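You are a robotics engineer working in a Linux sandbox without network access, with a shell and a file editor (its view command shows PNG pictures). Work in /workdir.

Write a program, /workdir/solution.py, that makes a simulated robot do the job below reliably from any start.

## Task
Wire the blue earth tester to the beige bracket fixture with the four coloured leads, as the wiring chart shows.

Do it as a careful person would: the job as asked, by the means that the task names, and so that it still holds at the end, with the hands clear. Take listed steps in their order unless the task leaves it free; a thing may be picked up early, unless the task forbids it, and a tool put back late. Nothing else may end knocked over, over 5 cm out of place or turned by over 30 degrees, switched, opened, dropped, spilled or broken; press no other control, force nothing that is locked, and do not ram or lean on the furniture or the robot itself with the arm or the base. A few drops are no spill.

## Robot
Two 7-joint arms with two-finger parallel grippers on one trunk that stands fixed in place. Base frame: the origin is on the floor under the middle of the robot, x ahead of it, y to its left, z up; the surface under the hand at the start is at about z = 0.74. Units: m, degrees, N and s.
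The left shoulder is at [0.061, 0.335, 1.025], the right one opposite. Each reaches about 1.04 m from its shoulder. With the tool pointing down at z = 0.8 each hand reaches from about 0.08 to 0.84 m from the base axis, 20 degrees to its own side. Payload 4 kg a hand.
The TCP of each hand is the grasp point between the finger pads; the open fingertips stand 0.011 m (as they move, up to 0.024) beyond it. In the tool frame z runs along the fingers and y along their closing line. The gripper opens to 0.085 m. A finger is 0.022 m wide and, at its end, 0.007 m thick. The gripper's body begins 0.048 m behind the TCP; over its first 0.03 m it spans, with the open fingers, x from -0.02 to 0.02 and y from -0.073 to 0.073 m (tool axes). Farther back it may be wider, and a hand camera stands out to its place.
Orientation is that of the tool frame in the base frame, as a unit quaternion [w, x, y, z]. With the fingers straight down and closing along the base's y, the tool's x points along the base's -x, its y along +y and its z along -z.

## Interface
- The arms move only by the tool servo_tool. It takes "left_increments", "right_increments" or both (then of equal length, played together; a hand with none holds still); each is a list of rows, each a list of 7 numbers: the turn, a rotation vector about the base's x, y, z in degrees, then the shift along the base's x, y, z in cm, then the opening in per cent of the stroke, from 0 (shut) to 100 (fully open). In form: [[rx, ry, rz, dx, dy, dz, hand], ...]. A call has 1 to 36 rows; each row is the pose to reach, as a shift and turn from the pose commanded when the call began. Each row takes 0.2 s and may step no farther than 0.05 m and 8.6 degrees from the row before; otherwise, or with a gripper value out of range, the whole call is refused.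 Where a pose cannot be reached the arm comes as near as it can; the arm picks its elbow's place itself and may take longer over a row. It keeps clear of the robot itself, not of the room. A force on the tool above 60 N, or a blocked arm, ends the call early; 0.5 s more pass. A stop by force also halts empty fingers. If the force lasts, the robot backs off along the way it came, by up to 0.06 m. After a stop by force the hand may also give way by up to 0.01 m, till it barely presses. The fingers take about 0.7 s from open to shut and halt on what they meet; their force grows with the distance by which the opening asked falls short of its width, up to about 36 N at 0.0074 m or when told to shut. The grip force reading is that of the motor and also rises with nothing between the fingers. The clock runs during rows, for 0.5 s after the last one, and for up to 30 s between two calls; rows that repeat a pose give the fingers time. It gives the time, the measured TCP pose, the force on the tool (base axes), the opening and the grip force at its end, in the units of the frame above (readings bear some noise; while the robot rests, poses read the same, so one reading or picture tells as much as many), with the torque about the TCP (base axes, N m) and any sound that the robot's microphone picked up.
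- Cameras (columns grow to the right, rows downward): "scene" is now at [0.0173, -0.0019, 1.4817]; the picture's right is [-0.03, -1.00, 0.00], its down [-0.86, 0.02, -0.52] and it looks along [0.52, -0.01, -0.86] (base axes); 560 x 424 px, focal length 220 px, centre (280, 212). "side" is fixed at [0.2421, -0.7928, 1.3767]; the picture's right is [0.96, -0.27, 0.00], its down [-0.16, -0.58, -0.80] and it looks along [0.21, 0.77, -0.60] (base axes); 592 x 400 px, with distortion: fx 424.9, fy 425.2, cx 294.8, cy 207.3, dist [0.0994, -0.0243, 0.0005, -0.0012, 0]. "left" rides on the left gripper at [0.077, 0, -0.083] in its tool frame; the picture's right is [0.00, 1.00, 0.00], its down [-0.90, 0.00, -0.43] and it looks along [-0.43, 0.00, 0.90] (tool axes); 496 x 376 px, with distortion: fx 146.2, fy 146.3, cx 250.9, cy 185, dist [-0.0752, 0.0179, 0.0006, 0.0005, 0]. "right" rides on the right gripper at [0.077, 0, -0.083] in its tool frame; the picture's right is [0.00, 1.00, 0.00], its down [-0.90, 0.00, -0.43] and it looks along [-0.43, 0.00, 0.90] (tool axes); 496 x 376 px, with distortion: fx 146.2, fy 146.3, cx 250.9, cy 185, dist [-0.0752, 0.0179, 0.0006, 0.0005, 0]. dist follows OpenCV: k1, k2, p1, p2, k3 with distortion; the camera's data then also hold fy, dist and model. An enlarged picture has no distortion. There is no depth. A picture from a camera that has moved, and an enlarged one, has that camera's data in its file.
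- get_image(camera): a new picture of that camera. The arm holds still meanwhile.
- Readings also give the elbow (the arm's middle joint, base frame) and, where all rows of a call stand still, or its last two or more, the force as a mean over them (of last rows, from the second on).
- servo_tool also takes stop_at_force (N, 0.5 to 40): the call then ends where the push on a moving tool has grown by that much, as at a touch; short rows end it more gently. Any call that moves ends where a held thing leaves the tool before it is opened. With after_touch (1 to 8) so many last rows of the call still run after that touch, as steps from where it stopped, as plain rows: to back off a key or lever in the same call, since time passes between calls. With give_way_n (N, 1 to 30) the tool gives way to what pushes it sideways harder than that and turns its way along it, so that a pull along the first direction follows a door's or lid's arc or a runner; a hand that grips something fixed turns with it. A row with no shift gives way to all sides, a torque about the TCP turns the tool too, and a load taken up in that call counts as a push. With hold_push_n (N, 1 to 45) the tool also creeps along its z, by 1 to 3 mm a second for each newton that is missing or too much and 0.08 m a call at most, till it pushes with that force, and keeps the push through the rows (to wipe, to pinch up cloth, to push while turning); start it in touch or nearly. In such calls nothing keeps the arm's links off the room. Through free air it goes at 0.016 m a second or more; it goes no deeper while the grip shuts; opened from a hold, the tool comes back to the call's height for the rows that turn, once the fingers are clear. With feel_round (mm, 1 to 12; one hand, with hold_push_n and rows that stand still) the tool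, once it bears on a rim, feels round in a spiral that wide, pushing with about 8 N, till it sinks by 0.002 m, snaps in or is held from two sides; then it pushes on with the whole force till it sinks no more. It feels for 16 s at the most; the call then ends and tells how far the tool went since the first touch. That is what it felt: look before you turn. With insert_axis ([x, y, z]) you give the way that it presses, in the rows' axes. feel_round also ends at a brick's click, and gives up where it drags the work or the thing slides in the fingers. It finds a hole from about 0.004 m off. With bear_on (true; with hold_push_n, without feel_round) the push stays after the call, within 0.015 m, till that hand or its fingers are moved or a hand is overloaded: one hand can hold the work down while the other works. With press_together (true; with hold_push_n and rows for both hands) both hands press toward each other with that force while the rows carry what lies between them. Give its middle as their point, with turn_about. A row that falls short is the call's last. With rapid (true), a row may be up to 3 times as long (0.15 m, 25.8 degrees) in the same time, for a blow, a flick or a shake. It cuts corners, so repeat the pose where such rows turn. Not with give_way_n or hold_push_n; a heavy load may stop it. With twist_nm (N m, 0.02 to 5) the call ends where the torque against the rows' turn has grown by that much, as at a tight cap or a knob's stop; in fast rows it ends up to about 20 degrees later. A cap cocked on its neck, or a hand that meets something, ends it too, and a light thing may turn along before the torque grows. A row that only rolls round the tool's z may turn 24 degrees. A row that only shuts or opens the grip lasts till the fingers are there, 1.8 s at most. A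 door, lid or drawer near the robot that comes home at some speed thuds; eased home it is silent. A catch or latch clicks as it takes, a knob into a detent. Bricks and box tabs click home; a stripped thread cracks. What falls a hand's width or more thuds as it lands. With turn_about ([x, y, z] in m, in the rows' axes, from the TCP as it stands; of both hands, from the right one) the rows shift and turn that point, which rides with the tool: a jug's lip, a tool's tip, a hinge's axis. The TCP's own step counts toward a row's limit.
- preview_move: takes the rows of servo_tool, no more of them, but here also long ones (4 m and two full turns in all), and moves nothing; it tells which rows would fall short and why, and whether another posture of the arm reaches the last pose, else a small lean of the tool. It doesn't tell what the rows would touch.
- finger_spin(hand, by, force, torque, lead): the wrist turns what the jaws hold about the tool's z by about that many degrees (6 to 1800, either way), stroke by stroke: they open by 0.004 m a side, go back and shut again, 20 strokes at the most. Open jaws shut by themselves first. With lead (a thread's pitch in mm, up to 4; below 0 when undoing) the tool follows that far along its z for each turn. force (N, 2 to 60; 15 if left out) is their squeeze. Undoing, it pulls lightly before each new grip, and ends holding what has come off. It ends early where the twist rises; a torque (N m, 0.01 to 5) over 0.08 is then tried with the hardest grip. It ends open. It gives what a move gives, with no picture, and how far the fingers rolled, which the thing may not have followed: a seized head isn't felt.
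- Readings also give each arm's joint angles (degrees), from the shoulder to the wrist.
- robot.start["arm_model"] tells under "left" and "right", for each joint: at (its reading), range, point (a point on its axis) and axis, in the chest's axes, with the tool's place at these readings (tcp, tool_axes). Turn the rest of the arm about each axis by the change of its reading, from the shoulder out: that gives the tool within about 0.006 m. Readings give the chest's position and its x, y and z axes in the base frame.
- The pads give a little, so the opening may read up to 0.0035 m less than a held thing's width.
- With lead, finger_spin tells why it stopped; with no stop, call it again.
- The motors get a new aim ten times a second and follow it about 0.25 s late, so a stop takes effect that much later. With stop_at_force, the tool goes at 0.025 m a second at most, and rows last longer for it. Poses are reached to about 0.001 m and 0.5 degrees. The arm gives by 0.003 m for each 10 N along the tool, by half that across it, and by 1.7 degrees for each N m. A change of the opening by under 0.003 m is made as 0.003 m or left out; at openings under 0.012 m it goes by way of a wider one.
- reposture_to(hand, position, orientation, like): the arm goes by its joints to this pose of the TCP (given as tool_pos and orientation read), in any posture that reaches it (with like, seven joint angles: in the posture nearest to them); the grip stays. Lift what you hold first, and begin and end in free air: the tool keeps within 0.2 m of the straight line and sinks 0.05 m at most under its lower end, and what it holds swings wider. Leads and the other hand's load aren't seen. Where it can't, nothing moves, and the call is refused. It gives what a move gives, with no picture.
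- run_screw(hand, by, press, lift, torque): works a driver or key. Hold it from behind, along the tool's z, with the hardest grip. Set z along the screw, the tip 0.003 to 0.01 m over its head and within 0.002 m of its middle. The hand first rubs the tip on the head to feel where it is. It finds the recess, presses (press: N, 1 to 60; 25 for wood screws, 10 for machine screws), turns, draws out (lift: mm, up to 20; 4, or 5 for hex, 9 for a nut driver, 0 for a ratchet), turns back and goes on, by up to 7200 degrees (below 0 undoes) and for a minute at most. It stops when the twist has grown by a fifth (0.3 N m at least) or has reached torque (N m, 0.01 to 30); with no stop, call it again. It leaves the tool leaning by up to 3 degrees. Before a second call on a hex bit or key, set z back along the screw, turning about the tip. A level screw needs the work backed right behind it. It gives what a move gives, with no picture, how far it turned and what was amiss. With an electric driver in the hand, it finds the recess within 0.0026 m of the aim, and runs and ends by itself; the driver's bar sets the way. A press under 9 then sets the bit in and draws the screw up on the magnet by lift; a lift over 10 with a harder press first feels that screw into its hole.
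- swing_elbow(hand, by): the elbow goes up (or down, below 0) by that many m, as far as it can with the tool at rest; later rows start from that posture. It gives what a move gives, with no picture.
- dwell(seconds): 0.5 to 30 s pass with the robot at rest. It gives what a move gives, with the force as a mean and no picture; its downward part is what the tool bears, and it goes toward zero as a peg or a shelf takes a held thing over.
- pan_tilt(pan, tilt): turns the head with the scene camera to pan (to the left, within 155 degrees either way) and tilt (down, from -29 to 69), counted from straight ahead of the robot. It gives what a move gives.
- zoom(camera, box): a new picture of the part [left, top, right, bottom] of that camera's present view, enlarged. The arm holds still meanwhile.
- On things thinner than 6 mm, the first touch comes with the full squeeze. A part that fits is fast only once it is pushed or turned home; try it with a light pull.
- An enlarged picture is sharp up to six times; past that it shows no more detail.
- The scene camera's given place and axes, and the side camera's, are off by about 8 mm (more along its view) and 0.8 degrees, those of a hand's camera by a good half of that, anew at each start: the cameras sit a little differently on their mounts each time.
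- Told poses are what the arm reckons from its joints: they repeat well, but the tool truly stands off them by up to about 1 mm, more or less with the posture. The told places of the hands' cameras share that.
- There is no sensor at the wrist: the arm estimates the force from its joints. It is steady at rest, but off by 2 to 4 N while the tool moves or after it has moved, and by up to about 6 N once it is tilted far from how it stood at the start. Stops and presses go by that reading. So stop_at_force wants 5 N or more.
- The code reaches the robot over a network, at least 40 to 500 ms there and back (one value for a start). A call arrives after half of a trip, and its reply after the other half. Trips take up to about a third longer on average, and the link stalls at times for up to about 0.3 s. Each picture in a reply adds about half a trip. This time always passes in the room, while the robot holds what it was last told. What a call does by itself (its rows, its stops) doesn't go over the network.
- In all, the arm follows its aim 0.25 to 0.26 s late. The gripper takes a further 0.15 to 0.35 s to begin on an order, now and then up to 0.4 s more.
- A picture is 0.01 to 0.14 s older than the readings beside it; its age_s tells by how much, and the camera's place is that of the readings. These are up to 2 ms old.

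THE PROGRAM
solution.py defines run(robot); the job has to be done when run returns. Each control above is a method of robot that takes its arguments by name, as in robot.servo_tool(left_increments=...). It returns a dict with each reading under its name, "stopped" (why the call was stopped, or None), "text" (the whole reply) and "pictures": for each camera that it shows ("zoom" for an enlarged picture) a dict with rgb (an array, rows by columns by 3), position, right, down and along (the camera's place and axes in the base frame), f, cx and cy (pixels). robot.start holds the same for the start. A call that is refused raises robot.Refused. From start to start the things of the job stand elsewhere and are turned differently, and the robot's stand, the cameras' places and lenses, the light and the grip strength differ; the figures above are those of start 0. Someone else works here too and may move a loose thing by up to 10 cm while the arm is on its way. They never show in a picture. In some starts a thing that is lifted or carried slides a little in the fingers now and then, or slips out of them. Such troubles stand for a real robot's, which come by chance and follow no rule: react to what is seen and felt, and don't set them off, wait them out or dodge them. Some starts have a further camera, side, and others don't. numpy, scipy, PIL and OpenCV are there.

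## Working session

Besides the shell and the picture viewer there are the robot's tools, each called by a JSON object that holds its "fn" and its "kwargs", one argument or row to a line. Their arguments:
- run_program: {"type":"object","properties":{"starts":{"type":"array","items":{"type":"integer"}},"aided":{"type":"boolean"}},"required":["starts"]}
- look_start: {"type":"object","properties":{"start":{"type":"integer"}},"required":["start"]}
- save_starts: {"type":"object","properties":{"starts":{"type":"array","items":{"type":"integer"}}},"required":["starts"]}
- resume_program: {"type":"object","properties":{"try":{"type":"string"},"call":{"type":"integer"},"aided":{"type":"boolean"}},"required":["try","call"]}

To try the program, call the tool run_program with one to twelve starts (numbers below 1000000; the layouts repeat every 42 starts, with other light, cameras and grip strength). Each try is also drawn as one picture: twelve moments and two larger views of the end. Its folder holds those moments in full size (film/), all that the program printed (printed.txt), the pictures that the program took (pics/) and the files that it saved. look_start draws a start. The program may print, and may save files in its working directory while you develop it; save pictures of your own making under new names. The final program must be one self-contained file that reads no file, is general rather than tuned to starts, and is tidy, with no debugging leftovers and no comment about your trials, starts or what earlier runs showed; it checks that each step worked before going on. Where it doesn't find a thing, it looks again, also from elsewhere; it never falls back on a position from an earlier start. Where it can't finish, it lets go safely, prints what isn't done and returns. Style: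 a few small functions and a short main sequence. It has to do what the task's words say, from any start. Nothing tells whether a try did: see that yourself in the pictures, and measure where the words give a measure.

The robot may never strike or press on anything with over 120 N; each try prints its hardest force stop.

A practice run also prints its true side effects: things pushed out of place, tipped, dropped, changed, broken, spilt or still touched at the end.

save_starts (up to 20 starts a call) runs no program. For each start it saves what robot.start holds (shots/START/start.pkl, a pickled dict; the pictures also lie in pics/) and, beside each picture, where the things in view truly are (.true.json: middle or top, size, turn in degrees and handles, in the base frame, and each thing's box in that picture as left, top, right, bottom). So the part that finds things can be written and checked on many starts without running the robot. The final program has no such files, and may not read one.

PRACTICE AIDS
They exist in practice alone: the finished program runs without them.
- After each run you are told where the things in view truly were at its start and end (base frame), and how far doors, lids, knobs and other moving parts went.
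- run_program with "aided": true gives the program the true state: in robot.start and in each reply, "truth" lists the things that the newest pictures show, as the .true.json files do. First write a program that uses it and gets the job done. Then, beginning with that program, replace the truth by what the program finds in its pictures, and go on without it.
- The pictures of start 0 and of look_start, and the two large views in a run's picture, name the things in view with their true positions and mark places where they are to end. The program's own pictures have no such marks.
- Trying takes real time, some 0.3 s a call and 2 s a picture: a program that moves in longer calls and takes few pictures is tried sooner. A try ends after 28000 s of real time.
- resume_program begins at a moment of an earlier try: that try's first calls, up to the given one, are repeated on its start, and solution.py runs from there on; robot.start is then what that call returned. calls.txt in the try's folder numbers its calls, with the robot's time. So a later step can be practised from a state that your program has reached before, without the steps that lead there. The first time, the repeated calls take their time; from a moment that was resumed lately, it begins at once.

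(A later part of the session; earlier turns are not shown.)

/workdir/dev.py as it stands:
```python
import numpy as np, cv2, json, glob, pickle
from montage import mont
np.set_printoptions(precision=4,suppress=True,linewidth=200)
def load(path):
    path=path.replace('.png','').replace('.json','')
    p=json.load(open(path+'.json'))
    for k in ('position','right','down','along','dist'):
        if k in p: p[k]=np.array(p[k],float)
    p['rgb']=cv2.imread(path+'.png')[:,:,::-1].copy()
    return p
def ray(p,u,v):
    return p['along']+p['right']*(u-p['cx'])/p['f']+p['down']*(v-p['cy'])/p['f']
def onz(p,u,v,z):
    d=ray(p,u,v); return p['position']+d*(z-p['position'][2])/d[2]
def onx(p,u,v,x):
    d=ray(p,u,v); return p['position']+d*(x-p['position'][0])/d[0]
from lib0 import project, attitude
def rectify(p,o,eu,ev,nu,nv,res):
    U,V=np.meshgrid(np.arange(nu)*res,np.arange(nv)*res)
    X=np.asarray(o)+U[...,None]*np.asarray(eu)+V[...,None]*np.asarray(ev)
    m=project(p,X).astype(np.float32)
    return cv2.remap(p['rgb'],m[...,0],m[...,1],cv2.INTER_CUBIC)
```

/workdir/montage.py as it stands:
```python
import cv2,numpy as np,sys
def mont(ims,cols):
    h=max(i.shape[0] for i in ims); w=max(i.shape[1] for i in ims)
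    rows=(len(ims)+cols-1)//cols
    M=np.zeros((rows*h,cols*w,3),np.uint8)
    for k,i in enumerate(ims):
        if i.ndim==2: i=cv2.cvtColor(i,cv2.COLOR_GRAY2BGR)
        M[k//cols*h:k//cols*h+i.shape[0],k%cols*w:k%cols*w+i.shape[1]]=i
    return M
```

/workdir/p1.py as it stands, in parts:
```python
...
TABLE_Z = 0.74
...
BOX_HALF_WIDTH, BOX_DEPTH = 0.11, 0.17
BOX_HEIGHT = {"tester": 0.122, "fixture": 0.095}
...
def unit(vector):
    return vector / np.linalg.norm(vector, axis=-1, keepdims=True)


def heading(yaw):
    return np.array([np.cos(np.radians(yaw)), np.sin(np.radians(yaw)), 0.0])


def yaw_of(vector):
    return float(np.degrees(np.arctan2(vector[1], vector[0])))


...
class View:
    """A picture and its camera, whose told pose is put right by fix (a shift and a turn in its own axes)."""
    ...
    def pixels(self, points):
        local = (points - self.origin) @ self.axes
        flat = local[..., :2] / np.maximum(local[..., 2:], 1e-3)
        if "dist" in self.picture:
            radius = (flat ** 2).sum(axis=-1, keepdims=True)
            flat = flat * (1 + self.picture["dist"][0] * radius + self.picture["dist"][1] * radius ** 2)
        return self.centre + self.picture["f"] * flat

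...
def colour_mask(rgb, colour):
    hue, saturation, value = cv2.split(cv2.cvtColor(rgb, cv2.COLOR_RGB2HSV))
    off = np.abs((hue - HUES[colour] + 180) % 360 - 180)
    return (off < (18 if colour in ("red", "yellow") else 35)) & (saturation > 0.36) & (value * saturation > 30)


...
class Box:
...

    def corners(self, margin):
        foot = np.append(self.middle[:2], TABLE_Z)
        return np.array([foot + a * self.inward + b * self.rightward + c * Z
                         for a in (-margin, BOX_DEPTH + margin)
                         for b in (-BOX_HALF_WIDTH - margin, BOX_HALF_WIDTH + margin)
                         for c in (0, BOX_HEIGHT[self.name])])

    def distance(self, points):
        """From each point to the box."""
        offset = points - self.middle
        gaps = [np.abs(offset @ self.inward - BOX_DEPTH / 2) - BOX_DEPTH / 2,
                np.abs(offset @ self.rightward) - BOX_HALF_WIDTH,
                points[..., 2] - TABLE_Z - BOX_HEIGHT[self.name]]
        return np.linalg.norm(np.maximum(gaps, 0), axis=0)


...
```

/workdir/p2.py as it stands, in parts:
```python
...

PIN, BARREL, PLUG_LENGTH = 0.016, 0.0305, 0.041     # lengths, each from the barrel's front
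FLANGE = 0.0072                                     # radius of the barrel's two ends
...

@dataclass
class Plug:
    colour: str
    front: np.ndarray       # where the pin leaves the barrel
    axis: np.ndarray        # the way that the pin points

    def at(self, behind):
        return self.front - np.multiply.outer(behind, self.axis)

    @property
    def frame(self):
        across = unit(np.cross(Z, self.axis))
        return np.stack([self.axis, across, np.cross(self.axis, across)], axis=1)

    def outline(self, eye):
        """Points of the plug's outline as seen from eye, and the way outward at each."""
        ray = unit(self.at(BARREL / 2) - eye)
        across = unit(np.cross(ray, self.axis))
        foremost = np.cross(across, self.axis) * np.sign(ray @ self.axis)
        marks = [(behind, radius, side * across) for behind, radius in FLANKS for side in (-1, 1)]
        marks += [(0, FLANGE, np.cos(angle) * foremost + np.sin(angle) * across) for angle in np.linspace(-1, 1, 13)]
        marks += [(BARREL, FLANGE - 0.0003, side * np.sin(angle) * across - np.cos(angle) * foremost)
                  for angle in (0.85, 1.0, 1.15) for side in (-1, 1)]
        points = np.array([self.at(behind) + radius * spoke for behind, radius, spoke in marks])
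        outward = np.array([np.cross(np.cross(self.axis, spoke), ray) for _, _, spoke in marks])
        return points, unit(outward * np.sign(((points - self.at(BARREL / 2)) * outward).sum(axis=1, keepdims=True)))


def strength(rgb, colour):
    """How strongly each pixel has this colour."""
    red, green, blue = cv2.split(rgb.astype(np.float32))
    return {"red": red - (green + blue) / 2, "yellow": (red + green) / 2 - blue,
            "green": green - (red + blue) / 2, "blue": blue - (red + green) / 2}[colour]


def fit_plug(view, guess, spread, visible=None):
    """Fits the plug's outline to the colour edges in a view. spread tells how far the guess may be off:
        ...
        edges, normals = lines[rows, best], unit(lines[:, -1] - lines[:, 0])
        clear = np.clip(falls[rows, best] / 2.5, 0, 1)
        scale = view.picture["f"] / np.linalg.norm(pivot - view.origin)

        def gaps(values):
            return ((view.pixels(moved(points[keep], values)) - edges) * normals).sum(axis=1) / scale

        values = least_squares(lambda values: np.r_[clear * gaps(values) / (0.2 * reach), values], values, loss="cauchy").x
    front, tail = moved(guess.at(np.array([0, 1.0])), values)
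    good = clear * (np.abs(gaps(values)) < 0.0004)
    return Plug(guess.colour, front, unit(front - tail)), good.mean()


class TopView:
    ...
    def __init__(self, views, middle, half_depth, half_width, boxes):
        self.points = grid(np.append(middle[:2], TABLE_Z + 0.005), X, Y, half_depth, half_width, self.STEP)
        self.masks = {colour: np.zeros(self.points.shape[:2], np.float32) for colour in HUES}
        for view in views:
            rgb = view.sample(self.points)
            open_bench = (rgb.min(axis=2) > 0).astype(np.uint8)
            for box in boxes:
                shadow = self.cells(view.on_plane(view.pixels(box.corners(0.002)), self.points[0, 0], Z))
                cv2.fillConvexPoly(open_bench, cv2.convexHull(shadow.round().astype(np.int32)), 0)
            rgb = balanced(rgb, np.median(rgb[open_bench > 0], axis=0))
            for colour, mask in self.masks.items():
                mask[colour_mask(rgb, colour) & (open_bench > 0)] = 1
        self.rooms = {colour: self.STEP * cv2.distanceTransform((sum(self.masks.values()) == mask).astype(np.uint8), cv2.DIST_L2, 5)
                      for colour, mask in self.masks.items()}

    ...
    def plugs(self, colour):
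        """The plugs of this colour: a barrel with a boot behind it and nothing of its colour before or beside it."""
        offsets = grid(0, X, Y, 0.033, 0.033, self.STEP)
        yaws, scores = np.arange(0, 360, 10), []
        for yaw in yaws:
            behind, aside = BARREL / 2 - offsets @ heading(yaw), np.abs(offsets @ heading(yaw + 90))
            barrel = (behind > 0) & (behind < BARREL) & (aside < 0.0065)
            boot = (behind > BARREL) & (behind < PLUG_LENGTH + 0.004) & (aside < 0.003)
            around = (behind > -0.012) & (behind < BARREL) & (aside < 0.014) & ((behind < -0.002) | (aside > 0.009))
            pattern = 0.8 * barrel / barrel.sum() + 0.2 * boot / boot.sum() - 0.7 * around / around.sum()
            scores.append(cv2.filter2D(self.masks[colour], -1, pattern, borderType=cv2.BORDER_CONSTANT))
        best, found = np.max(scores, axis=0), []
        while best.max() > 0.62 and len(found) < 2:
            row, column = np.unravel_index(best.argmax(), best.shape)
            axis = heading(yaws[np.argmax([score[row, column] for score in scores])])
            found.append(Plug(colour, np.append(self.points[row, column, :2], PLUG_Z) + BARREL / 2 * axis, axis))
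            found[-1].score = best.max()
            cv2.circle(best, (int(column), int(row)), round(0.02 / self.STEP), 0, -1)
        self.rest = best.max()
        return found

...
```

View /workdir/view/a.png

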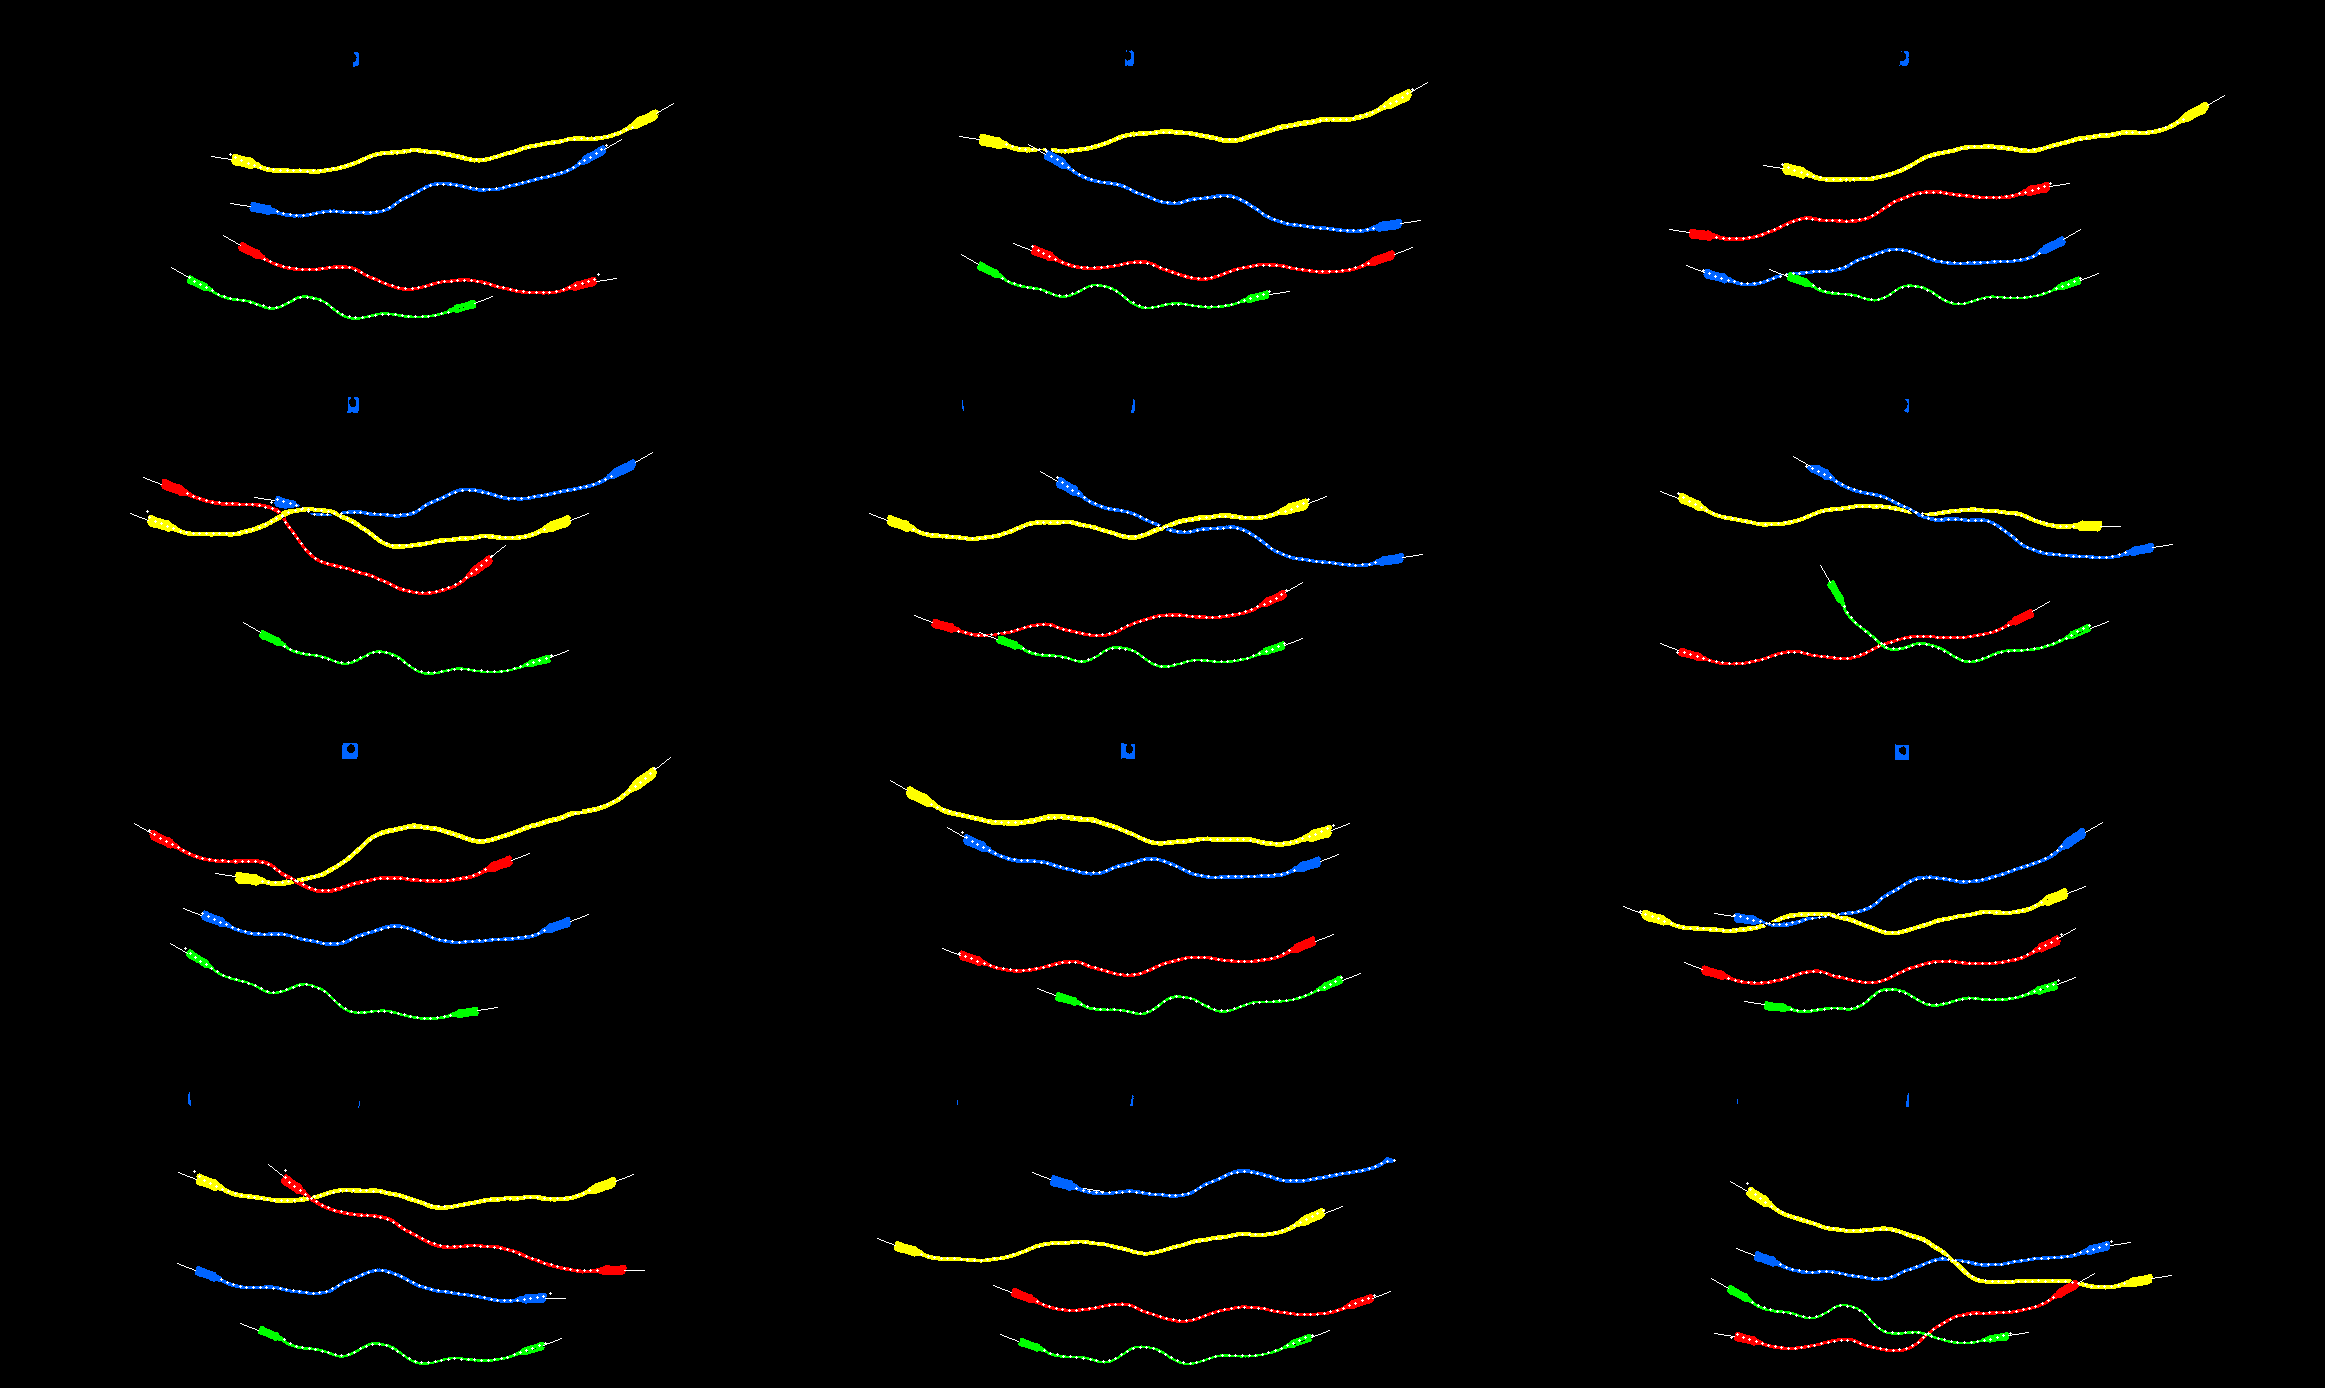

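```bash
cd /workdir; python3 - <<'E'
s=open('p2.py').read()
s=s.replace('''                mask[colour_mask(rgb, colour) & (open_bench > 0)] = 1
''','''                tint = strength(rgb, colour) * colour_mask(rgb, colour) * open_bench
                mask[tint > 0.4 * np.sort(tint, axis=None)[-60] + 1] = 1
''')
s=s.replace("box.corners(0.002)","box.corners")
s=s.replace("cv2.circle(best, (int(column), int(row)), round(0.02 / self.STEP), 0, -1)","best[np.linalg.norm(self.points - found[-1].at(0.025), axis=-1) < 0.032] = 0")
open('p2.py','w').write(s)
s=open('p1.py').read()
a=s.index('    def corners');b=s.index('    def distance')
s=s[:a]+'''    @property
    def corners(self):
        """Of a block that holds the box and the lugs at its sides."""
        foot = np.append(self.middle[:2], TABLE_Z)
        return np.array([foot + a * self.inward + side * b * self.rightward + c * Z
                         for a, b in ((-0.003, BOX_HALF_WIDTH + 0.003), (0.06, BOX_HALF_WIDTH + 0.03), (BOX_DEPTH, BOX_HALF_WIDTH + 0.03))
                         for side in (-1, 1) for c in (0, BOX_HEIGHT[self.name])])

'''+s[b:]
open('p1.py','w').write(s)
E
python3 t4.py
cat > t5.py <<'E'
from dev import *
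exec(open('p1.py').read());exec(open('p2.py').read())
fix=np.array([ 0.0005,0.0045,0.0041,-0.0012,0.0161,-0.004])
def draw(v,p):
    im=v.picture['rgb'][:,:,::-1].copy()
    pts,out=p.outline(v.origin)
    for a,b in zip(v.pixels(pts),v.pixels(pts+0.001*out)):
        cv2.line(im,tuple((a*16).round().astype(int).tolist()),tuple((b*16).round().astype(int).tolist()),(255,255,255),1,cv2.LINE_AA,4)
    cv2.circle(im,tuple((v.pixels(p.at(-PIN))*16).round().astype(int).tolist()),32,(0,0,255),-1,cv2.LINE_AA,4)
    return im
if __name__=='__main__':
  ims=[]
  rng=np.random.default_rng(0)
  for f in ['033','037']:
    v=View(load(f'runs/013_start0/pics/{f}_zoom'),fix)
    for k in range(4):
        ax=heading(70+rng.normal()*6)
        g=Plug('red',np.array([0.333,0.122,0.7465])+0.012*ax+np.r_[rng.normal(size=2)*0.002,0],ax)
        p,q=fit_plug(v,g,np.array([0.004,0.004,0.0015,4,10]))
        print(p.front,p.axis,yaw_of(p.axis),q)
    ims.append(draw(v,p))
  for f in ['007_start0/pics/047_zoom','010_start0/pics/028_zoom','010_start0/pics/038_zoom','010_start0/pics/051_zoom']:
    v=View(load('runs/'+f),fix)
    AX=np.array([[0, 1, 0], [-0.902, 0, -0.431], [-0.431, 0, 0.902]]).T
    told=np.stack([v.picture[n] for n in ('right','down','along')],1); R=told@np.linalg.inv(AX); tcp=v.picture['position']-R@[0.077,0,-0.083]
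    for k in range(3):
        g=Plug('yellow',tcp+R@[0,0,0.02]+0.017*X+rng.normal(size=3)*[0.002,0.0003,0.001],unit(X+rng.normal()*0.05*Z))
        vis=lambda pts:(np.abs(((pts-tcp)@R)[:,1])<0.0055)|(((pts-tcp)@R)[:,0]>0.008)
        p,q=fit_plug(v,g,np.array([0.004,0.0007,0.002,6,2]),vis)
        print((p.front-tcp)@R*1000,p.axis@R,p.at(-PIN),q)
    ims.append(draw(v,p))
  cv2.imwrite('view/a.png',mont(ims,3))
E
python3 t5.py
```

```text
46 [('red', [0.93, 0.93], 0.45), 53, 53, ('yellow', [0.96, 0.96], 0.51), 63, 63, ('green', [0.88, 0.86], 0.45), 42, 43, ('blue', [0.97, 0.97], 0.45), 53, 53] 2.0
50 [('red', [0.99, 0.96], 0.47), 53, 53, ('yellow', [0.98, 0.98], 0.53), 64, 64, ('green', [0.91, 0.88], 0.41), 43, 43, ('blue', [0.99, 0.98], 0.5), 53, 53] 2.1
54 [('red', [0.98, 0.97], 0.49), 53, 53, ('yellow', [0.97, 0.97], 0.52), 63, 63, ('green', [0.94, 0.91], 0.42), 43, 43, ('blue', [0.93, 0.92], 0.47), 53, 53] 2.1
57 [('red', [0.99, 0.95], 0.47), 53, 53, ('yellow', [1.0, 0.97], 0.51), 63, 64, ('green', [0.9, 0.85], 0.4), 43, 43, ('blue', [0.98, 0.84], 0.51), 54, 54] 2.0
62 [('red', [0.91, 0.91], 0.45), 52, 52, ('yellow', [0.98, 0.98], 0.5), 62, 62, ('green', [0.92, 0.92], 0.43), 42, 42, ('blue', [0.99, 0.98], 0.47), 52, 52] 2.0
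64 [('red', [0.91, 0.88], 0.43), 52, 52, ('yellow', [0.94, 0.91], 0.48), 62, 62, ('green', [0.91, 0.83], 0.43), 42, 42, ('blue', [0.96, 0.92], 0.46), 52, 52] 2.3
66 [('red', [0.99, 0.95], 0.5), 54, 54, ('yellow', [0.98, 0.98], 0.5), 65, 65, ('green', [0.97, 0.89], 0.44), 44, 44, ('blue', [0.98, 0.98], 0.47), 54, 54] 1.9
67 [('red', [0.97, 0.96], 0.46), 52, 52, ('yellow', [0.98, 0.98], 0.54), 63, 63, ('green', [0.93, 0.88], 0.42), 42, 42, ('blue', [0.99, 0.96], 0.5), 53, 53] 2.0
71 [('red', [0.92, 0.92], 0.45), 53, 53, ('yellow', [0.98, 0.94], 0.44), 63, 63, ('green', [0.94, 0.91], 0.43), 43, 43, ('blue', [0.97, 0.96], 0.48), 37, 9] 2.0
72 [('red', [0.97, 0.94], 0.46), 52, 52, ('yellow', [0.98, 0.98], 0.51), 61, 61, ('green', [0.89, 0.88], 0.42), 42, 42, ('blue', [0.98, 0.92], 0.47), 52, 52] 2.1
74 [('red', [0.96, 0.94], 0.46), 53, 53, ('yellow', [0.95, 0.95], 0.47), 63, 63, ('green', [0.89, 0.87], 0.41), 43, 43, ('blue', [0.99], 0.57), 50] 1.9
82 [('red', [0.95, 0.89], 0.44), 52, 52, ('yellow', [0.98, 0.97], 0.5), 62, 62, ('green', [0.92, 0.87], 0.43), 42, 42, ('blue', [0.98, 0.95], 0.49), 52, 52] 2.0
[0.3363 0.1325 0.7456] [0.2322 0.9583 0.1664] 76.38103610106629 0.7906977
[0.3361 0.1326 0.7459] [0.2352 0.9585 0.1608] 76.21261555398658 0.7906977
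[0.3361 0.1324 0.7457] [0.2268 0.9588 0.1711] 76.69427210961601 0.7906977
[0.3405 0.1302 0.7376] [ 0.4465  0.8657 -0.2265] 62.71866364642865 0.6976744
[0.3386 0.135  0.742 ] [ 0.3612  0.9303 -0.0647] 68.78148043799153 0.6511628
[0.3386 0.1349 0.7423] [ 0.3609  0.9306 -0.0612] 68.80579380091805 0.6511628
[0.3377 0.1352 0.7424] [ 0.3097  0.9492 -0.0556] 71.93009317346197 0.6744186
[0.3386 0.1348 0.7429] [ 0.3623  0.9311 -0.0419] 68.74196923207441 0.6511628
[-19.2995  -1.4838  27.5457] [-0.9994  0.0102  0.0412] [0.5522 0.1004 0.7806] 0.9032258
[-19.2897  -1.4257  27.5652] [-0.9994  0.0131  0.0403] [0.5522 0.1005 0.7806] 0.9032258
[-19.2132  -1.4051  27.5119] [-0.9992  0.0145  0.0441] [0.5522 0.1005 0.7806] 0.9032258
[-20.2003  -1.5687  28.9214] [-0.9857  0.003   0.1706] [0.5453 0.1005 0.78  ] 0.7407407
[-19.4331  -1.6     28.258 ] [-0.9809  0.0004  0.1964] [0.5444 0.1004 0.7801] 0.7407407
[-20.6811  -1.5127  29.3678] [-0.9888  0.0079  0.1513] [0.5458 0.1006 0.78  ] 0.7241379
[-20.5074  -1.5078  28.262 ] [-0.9982  0.009   0.0655] [0.5575 0.1004 0.7801] 0.93333334
[-20.3017  -1.4487  28.1059] [-0.9975  0.0104  0.075 ] [0.5573 0.1005 0.7801] 0.9655172
[-20.1728  -1.4624  28.0043] [-0.997   0.0095  0.0817] [0.5571 0.1005 0.78  ] 0.9310345
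[-18.8752  -1.8313  27.4871] [-0.9637 -0.0133  0.2679] [0.5513 0.1002 0.7805] 0.83182824
[-19.6241  -1.7997  28.2296] [-0.9688 -0.0109  0.2493] [0.5522 0.1003 0.7802] 0.83299685
[-19.3167  -1.7761  27.9159] [-0.9671 -0.0109  0.2555] [0.5519 0.1003 0.7804] 0.8322839
```

View /workdir/view/a.png

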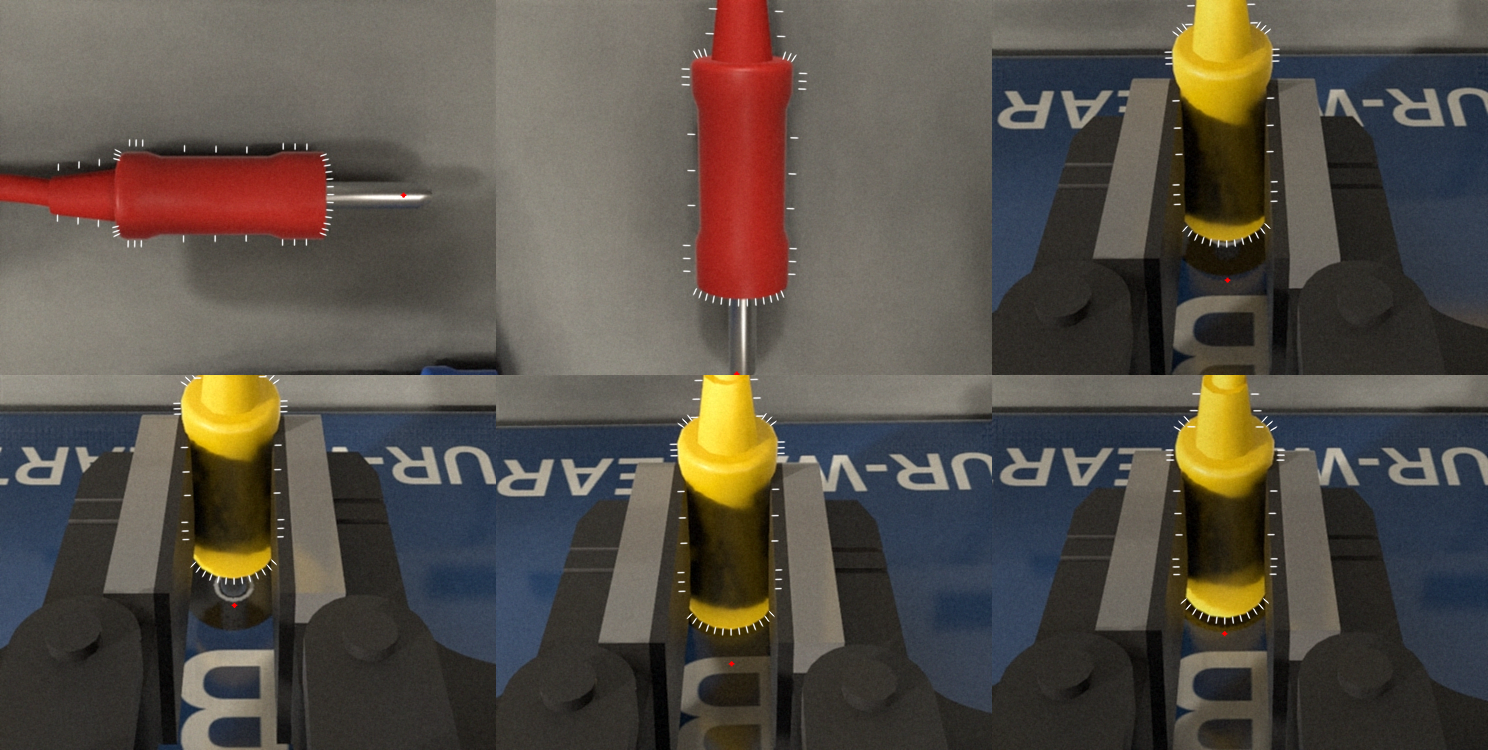

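```bash
cd /workdir; python3 - <<'E'
s=open('p2.py').read()
a=s.index('PIN, BARREL');b=s.index('@dataclass\nclass Plug')
s=s[:a]+'''PIN, BARREL, PLUG_LENGTH = 0.016, 0.03, 0.04        # lengths, each from the barrel's front
FLANGE = 0.0065                                     # radius of the barrel's two ends
PLUG_Z = TABLE_Z + FLANGE                           # of a lying plug's axis
FLANKS = [(0.001, FLANGE), (0.003, FLANGE), (0.005, FLANGE), (0.011, 0.0058), (0.016, 0.0058), (0.021, 0.0058),
          (0.027, FLANGE), (0.028, FLANGE), (0.029, FLANGE), (0.034, 0.0035), (0.0365, 0.0032), (0.039, 0.0029)]


'''+s[b:]
s=s.replace("    front, tail = moved","    global LAST; LAST=(np.arange(len(points))[keep],gaps(values),clear)\n    front, tail = moved")
open('p2.py','w').write(s)
E
sed -i 's/0.004,0.0007,0.002,6,2/0.004,0.002,0.002,6,2/; s/\[:,1\])<0.0055/[:,1]+0.0015)<0.005/; s/^    ims.append(draw(v,p))/    ims.append(draw(v,p));print(dict(zip(LAST[0].tolist(),(LAST[1]*1e3).round(2).tolist())))/' t5.py; python3 t5.py
```

```text
[0.3353 0.1332 0.7492] [0.2883 0.9529 0.0947] 73.16632274936397 1.0
[0.3353 0.1332 0.7491] [0.2905 0.9527 0.0898] 73.04143152673572 1.0
[0.3353 0.1331 0.749 ] [0.2849 0.9533 0.1001] 73.3635517549335 1.0
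[0.3369 0.132  0.7456] [ 0.3891  0.9151 -0.1055] 66.96336662589212 1.0
{0: -0.0, 1: -0.02, 2: -0.0, 3: -0.02, 4: -0.0, 5: -0.02, 6: 0.0, 7: 0.08, 8: 0.0, 9: -0.02, 10: 0.0, 11: 0.08, 12: 0.11, 13: 0.09, 14: 0.11, 15: 0.09, 16: 0.31, 17: 0.19, 18: 0.21, 19: 0.09, 20: 0.21, 21: 0.09, 22: 0.11, 23: 0.09, 24: -0.21, 25: -0.21, 26: -0.1, 27: -0.0, 28: 0.0, 29: 0.11, 30: 0.11, 31: 0.11, 32: 0.0, 33: -0.0, 34: -0.0, 35: -0.11, 36: -0.32, 37: -0.3, 38: -0.3, 39: -0.21, 40: -0.11, 41: 0.09, 42: 0.09}
[0.3377 0.134  0.7469] [ 0.3368  0.9415 -0.0144] 70.31524421592857 0.95348835
[0.3377 0.134  0.7469] [ 0.337   0.9414 -0.0122] 70.3029492694634 0.95348835
[0.3377 0.134  0.7469] [ 0.3379  0.9411 -0.0104] 70.25070510302099 0.95348835
[0.3377 0.134  0.747 ] [ 0.3356  0.942  -0.0092] 70.39124986395565 0.95348835
{0: 0.12, 1: -0.01, 2: 0.02, 3: 0.09, 4: 0.02, 5: 0.1, 6: 0.0, 7: 0.01, 8: 0.1, 9: 0.02, 10: 0.09, 11: 0.14, 12: 0.08, 13: 0.05, 14: 0.08, 15: 0.16, 16: 0.07, 17: 0.05, 18: 0.06, 19: 0.06, 20: 0.06, 21: 0.07, 22: 1.06, 23: 1.2, 24: 0.01, 25: -0.09, 26: 0.01, 27: 0.01, 28: -0.09, 29: 0.01, 30: 0.02, 31: 0.02, 32: -0.08, 33: -0.08, 34: 0.02, 35: -0.08, 36: 0.02, 37: -0.08, 38: -0.08, 39: -0.09, 40: -0.08, 41: 0.02, 42: 0.03}
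[-13.2738  -1.3107  20.6579] [-0.9902  0.0096  0.1417] [0.5453 0.1005 0.7849] 0.9285714
[-13.0723  -1.2807  20.4582] [-0.9893  0.0103  0.1473] [0.5451 0.1006 0.785 ] 0.9285714
[-13.2293  -1.3244  20.5842] [-0.9903  0.0089  0.1405] [0.5453 0.1005 0.785 ] 0.9285714
{12: 0.03, 13: -0.06, 14: 0.03, 15: -0.06, 16: -0.08, 17: -0.06, 18: 0.02, 19: 0.03, 20: 0.02, 21: 0.03, 22: 1.18, 23: 1.2, 26: -0.01, 27: -0.01, 28: -0.0, 29: 0.0, 30: 0.0, 31: 0.0, 32: 0.0, 33: 0.0, 34: 0.0, 35: 0.0, 37: 0.0, 38: 0.02, 39: 0.0, 40: 0.02, 41: -0.1, 42: 0.02}
[-15.0212  -1.3961  22.4217] [-0.981   0.0059  0.1957] [0.5391 0.1006 0.7852] 0.79310346
[-14.7493  -1.3992  22.1516] [-0.9796  0.0049  0.2024] [0.5388 0.1006 0.7853] 0.79310346
[-15.0823  -1.4084  22.4666] [-0.9812  0.005   0.1949] [0.5391 0.1006 0.7851] 0.79310346
{12: -0.1, 13: -0.04, 14: 0.0, 15: -0.04, 16: 0.0, 17: -0.03, 18: 1.1, 19: 1.21, 20: 1.11, 21: 1.23, 22: 1.11, 23: 1.25, 25: -0.09, 26: 0.0, 27: -0.0, 28: 0.1, 29: -0.01, 30: -0.01, 31: 0.09, 32: -0.01, 33: -0.02, 34: -0.02, 35: -0.02, 37: -0.17, 38: -0.14, 39: 0.14, 40: 0.07, 41: 0.02, 42: 0.07}
[-14.0213  -1.3325  20.8386] [-0.9864  0.007   0.1666] [0.5501 0.1006 0.7849] 1.0
[-14.4255  -1.3506  21.2338] [-0.9881  0.0069  0.1558] [0.5505 0.1005 0.7848] 1.0
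[-14.3105  -1.3505  21.1132] [-0.9875  0.0067  0.1598] [0.5504 0.1005 0.7848] 1.0
{12: 0.03, 13: -0.07, 14: 0.03, 15: -0.07, 16: -0.08, 17: -0.07, 18: 0.02, 19: 0.03, 20: 0.02, 21: 0.03, 22: 0.02, 23: 0.03, 26: -0.01, 27: -0.01, 28: -0.0, 29: -0.0, 30: 0.0, 31: 0.0, 32: 0.0, 33: 0.0, 34: 0.0, 35: 0.0, 37: 0.0, 38: 0.02, 39: 0.0, 40: 0.02, 41: -0.1, 42: 0.02}
[-15.7985  -1.6053  23.018 ] [-0.971  -0.0044  0.2406] [0.5475 0.1005 0.7848] 0.9310345
[-15.9522  -1.6156  23.1413] [-0.9727 -0.0053  0.2336] [0.5477 0.1005 0.7848] 0.9310345
[-16.1251  -1.6439  23.3327] [-0.9733 -0.006   0.231 ] [0.5479 0.1005 0.7847] 0.9655172
{12: -0.0, 13: -0.07, 14: -0.0, 15: -0.07, 16: 0.0, 17: 0.04, 18: -0.68, 19: -0.32, 20: 0.0, 21: 0.02, 22: 0.01, 23: 0.02, 25: -0.05, 26: 0.06, 27: -0.03, 28: 0.08, 29: -0.02, 30: -0.02, 31: -0.01, 32: -0.01, 33: -0.0, 34: 0.0, 35: 0.01, 37: 0.05, 38: -0.03, 39: -0.05, 40: 0.09, 41: -0.05, 42: -0.01}
```

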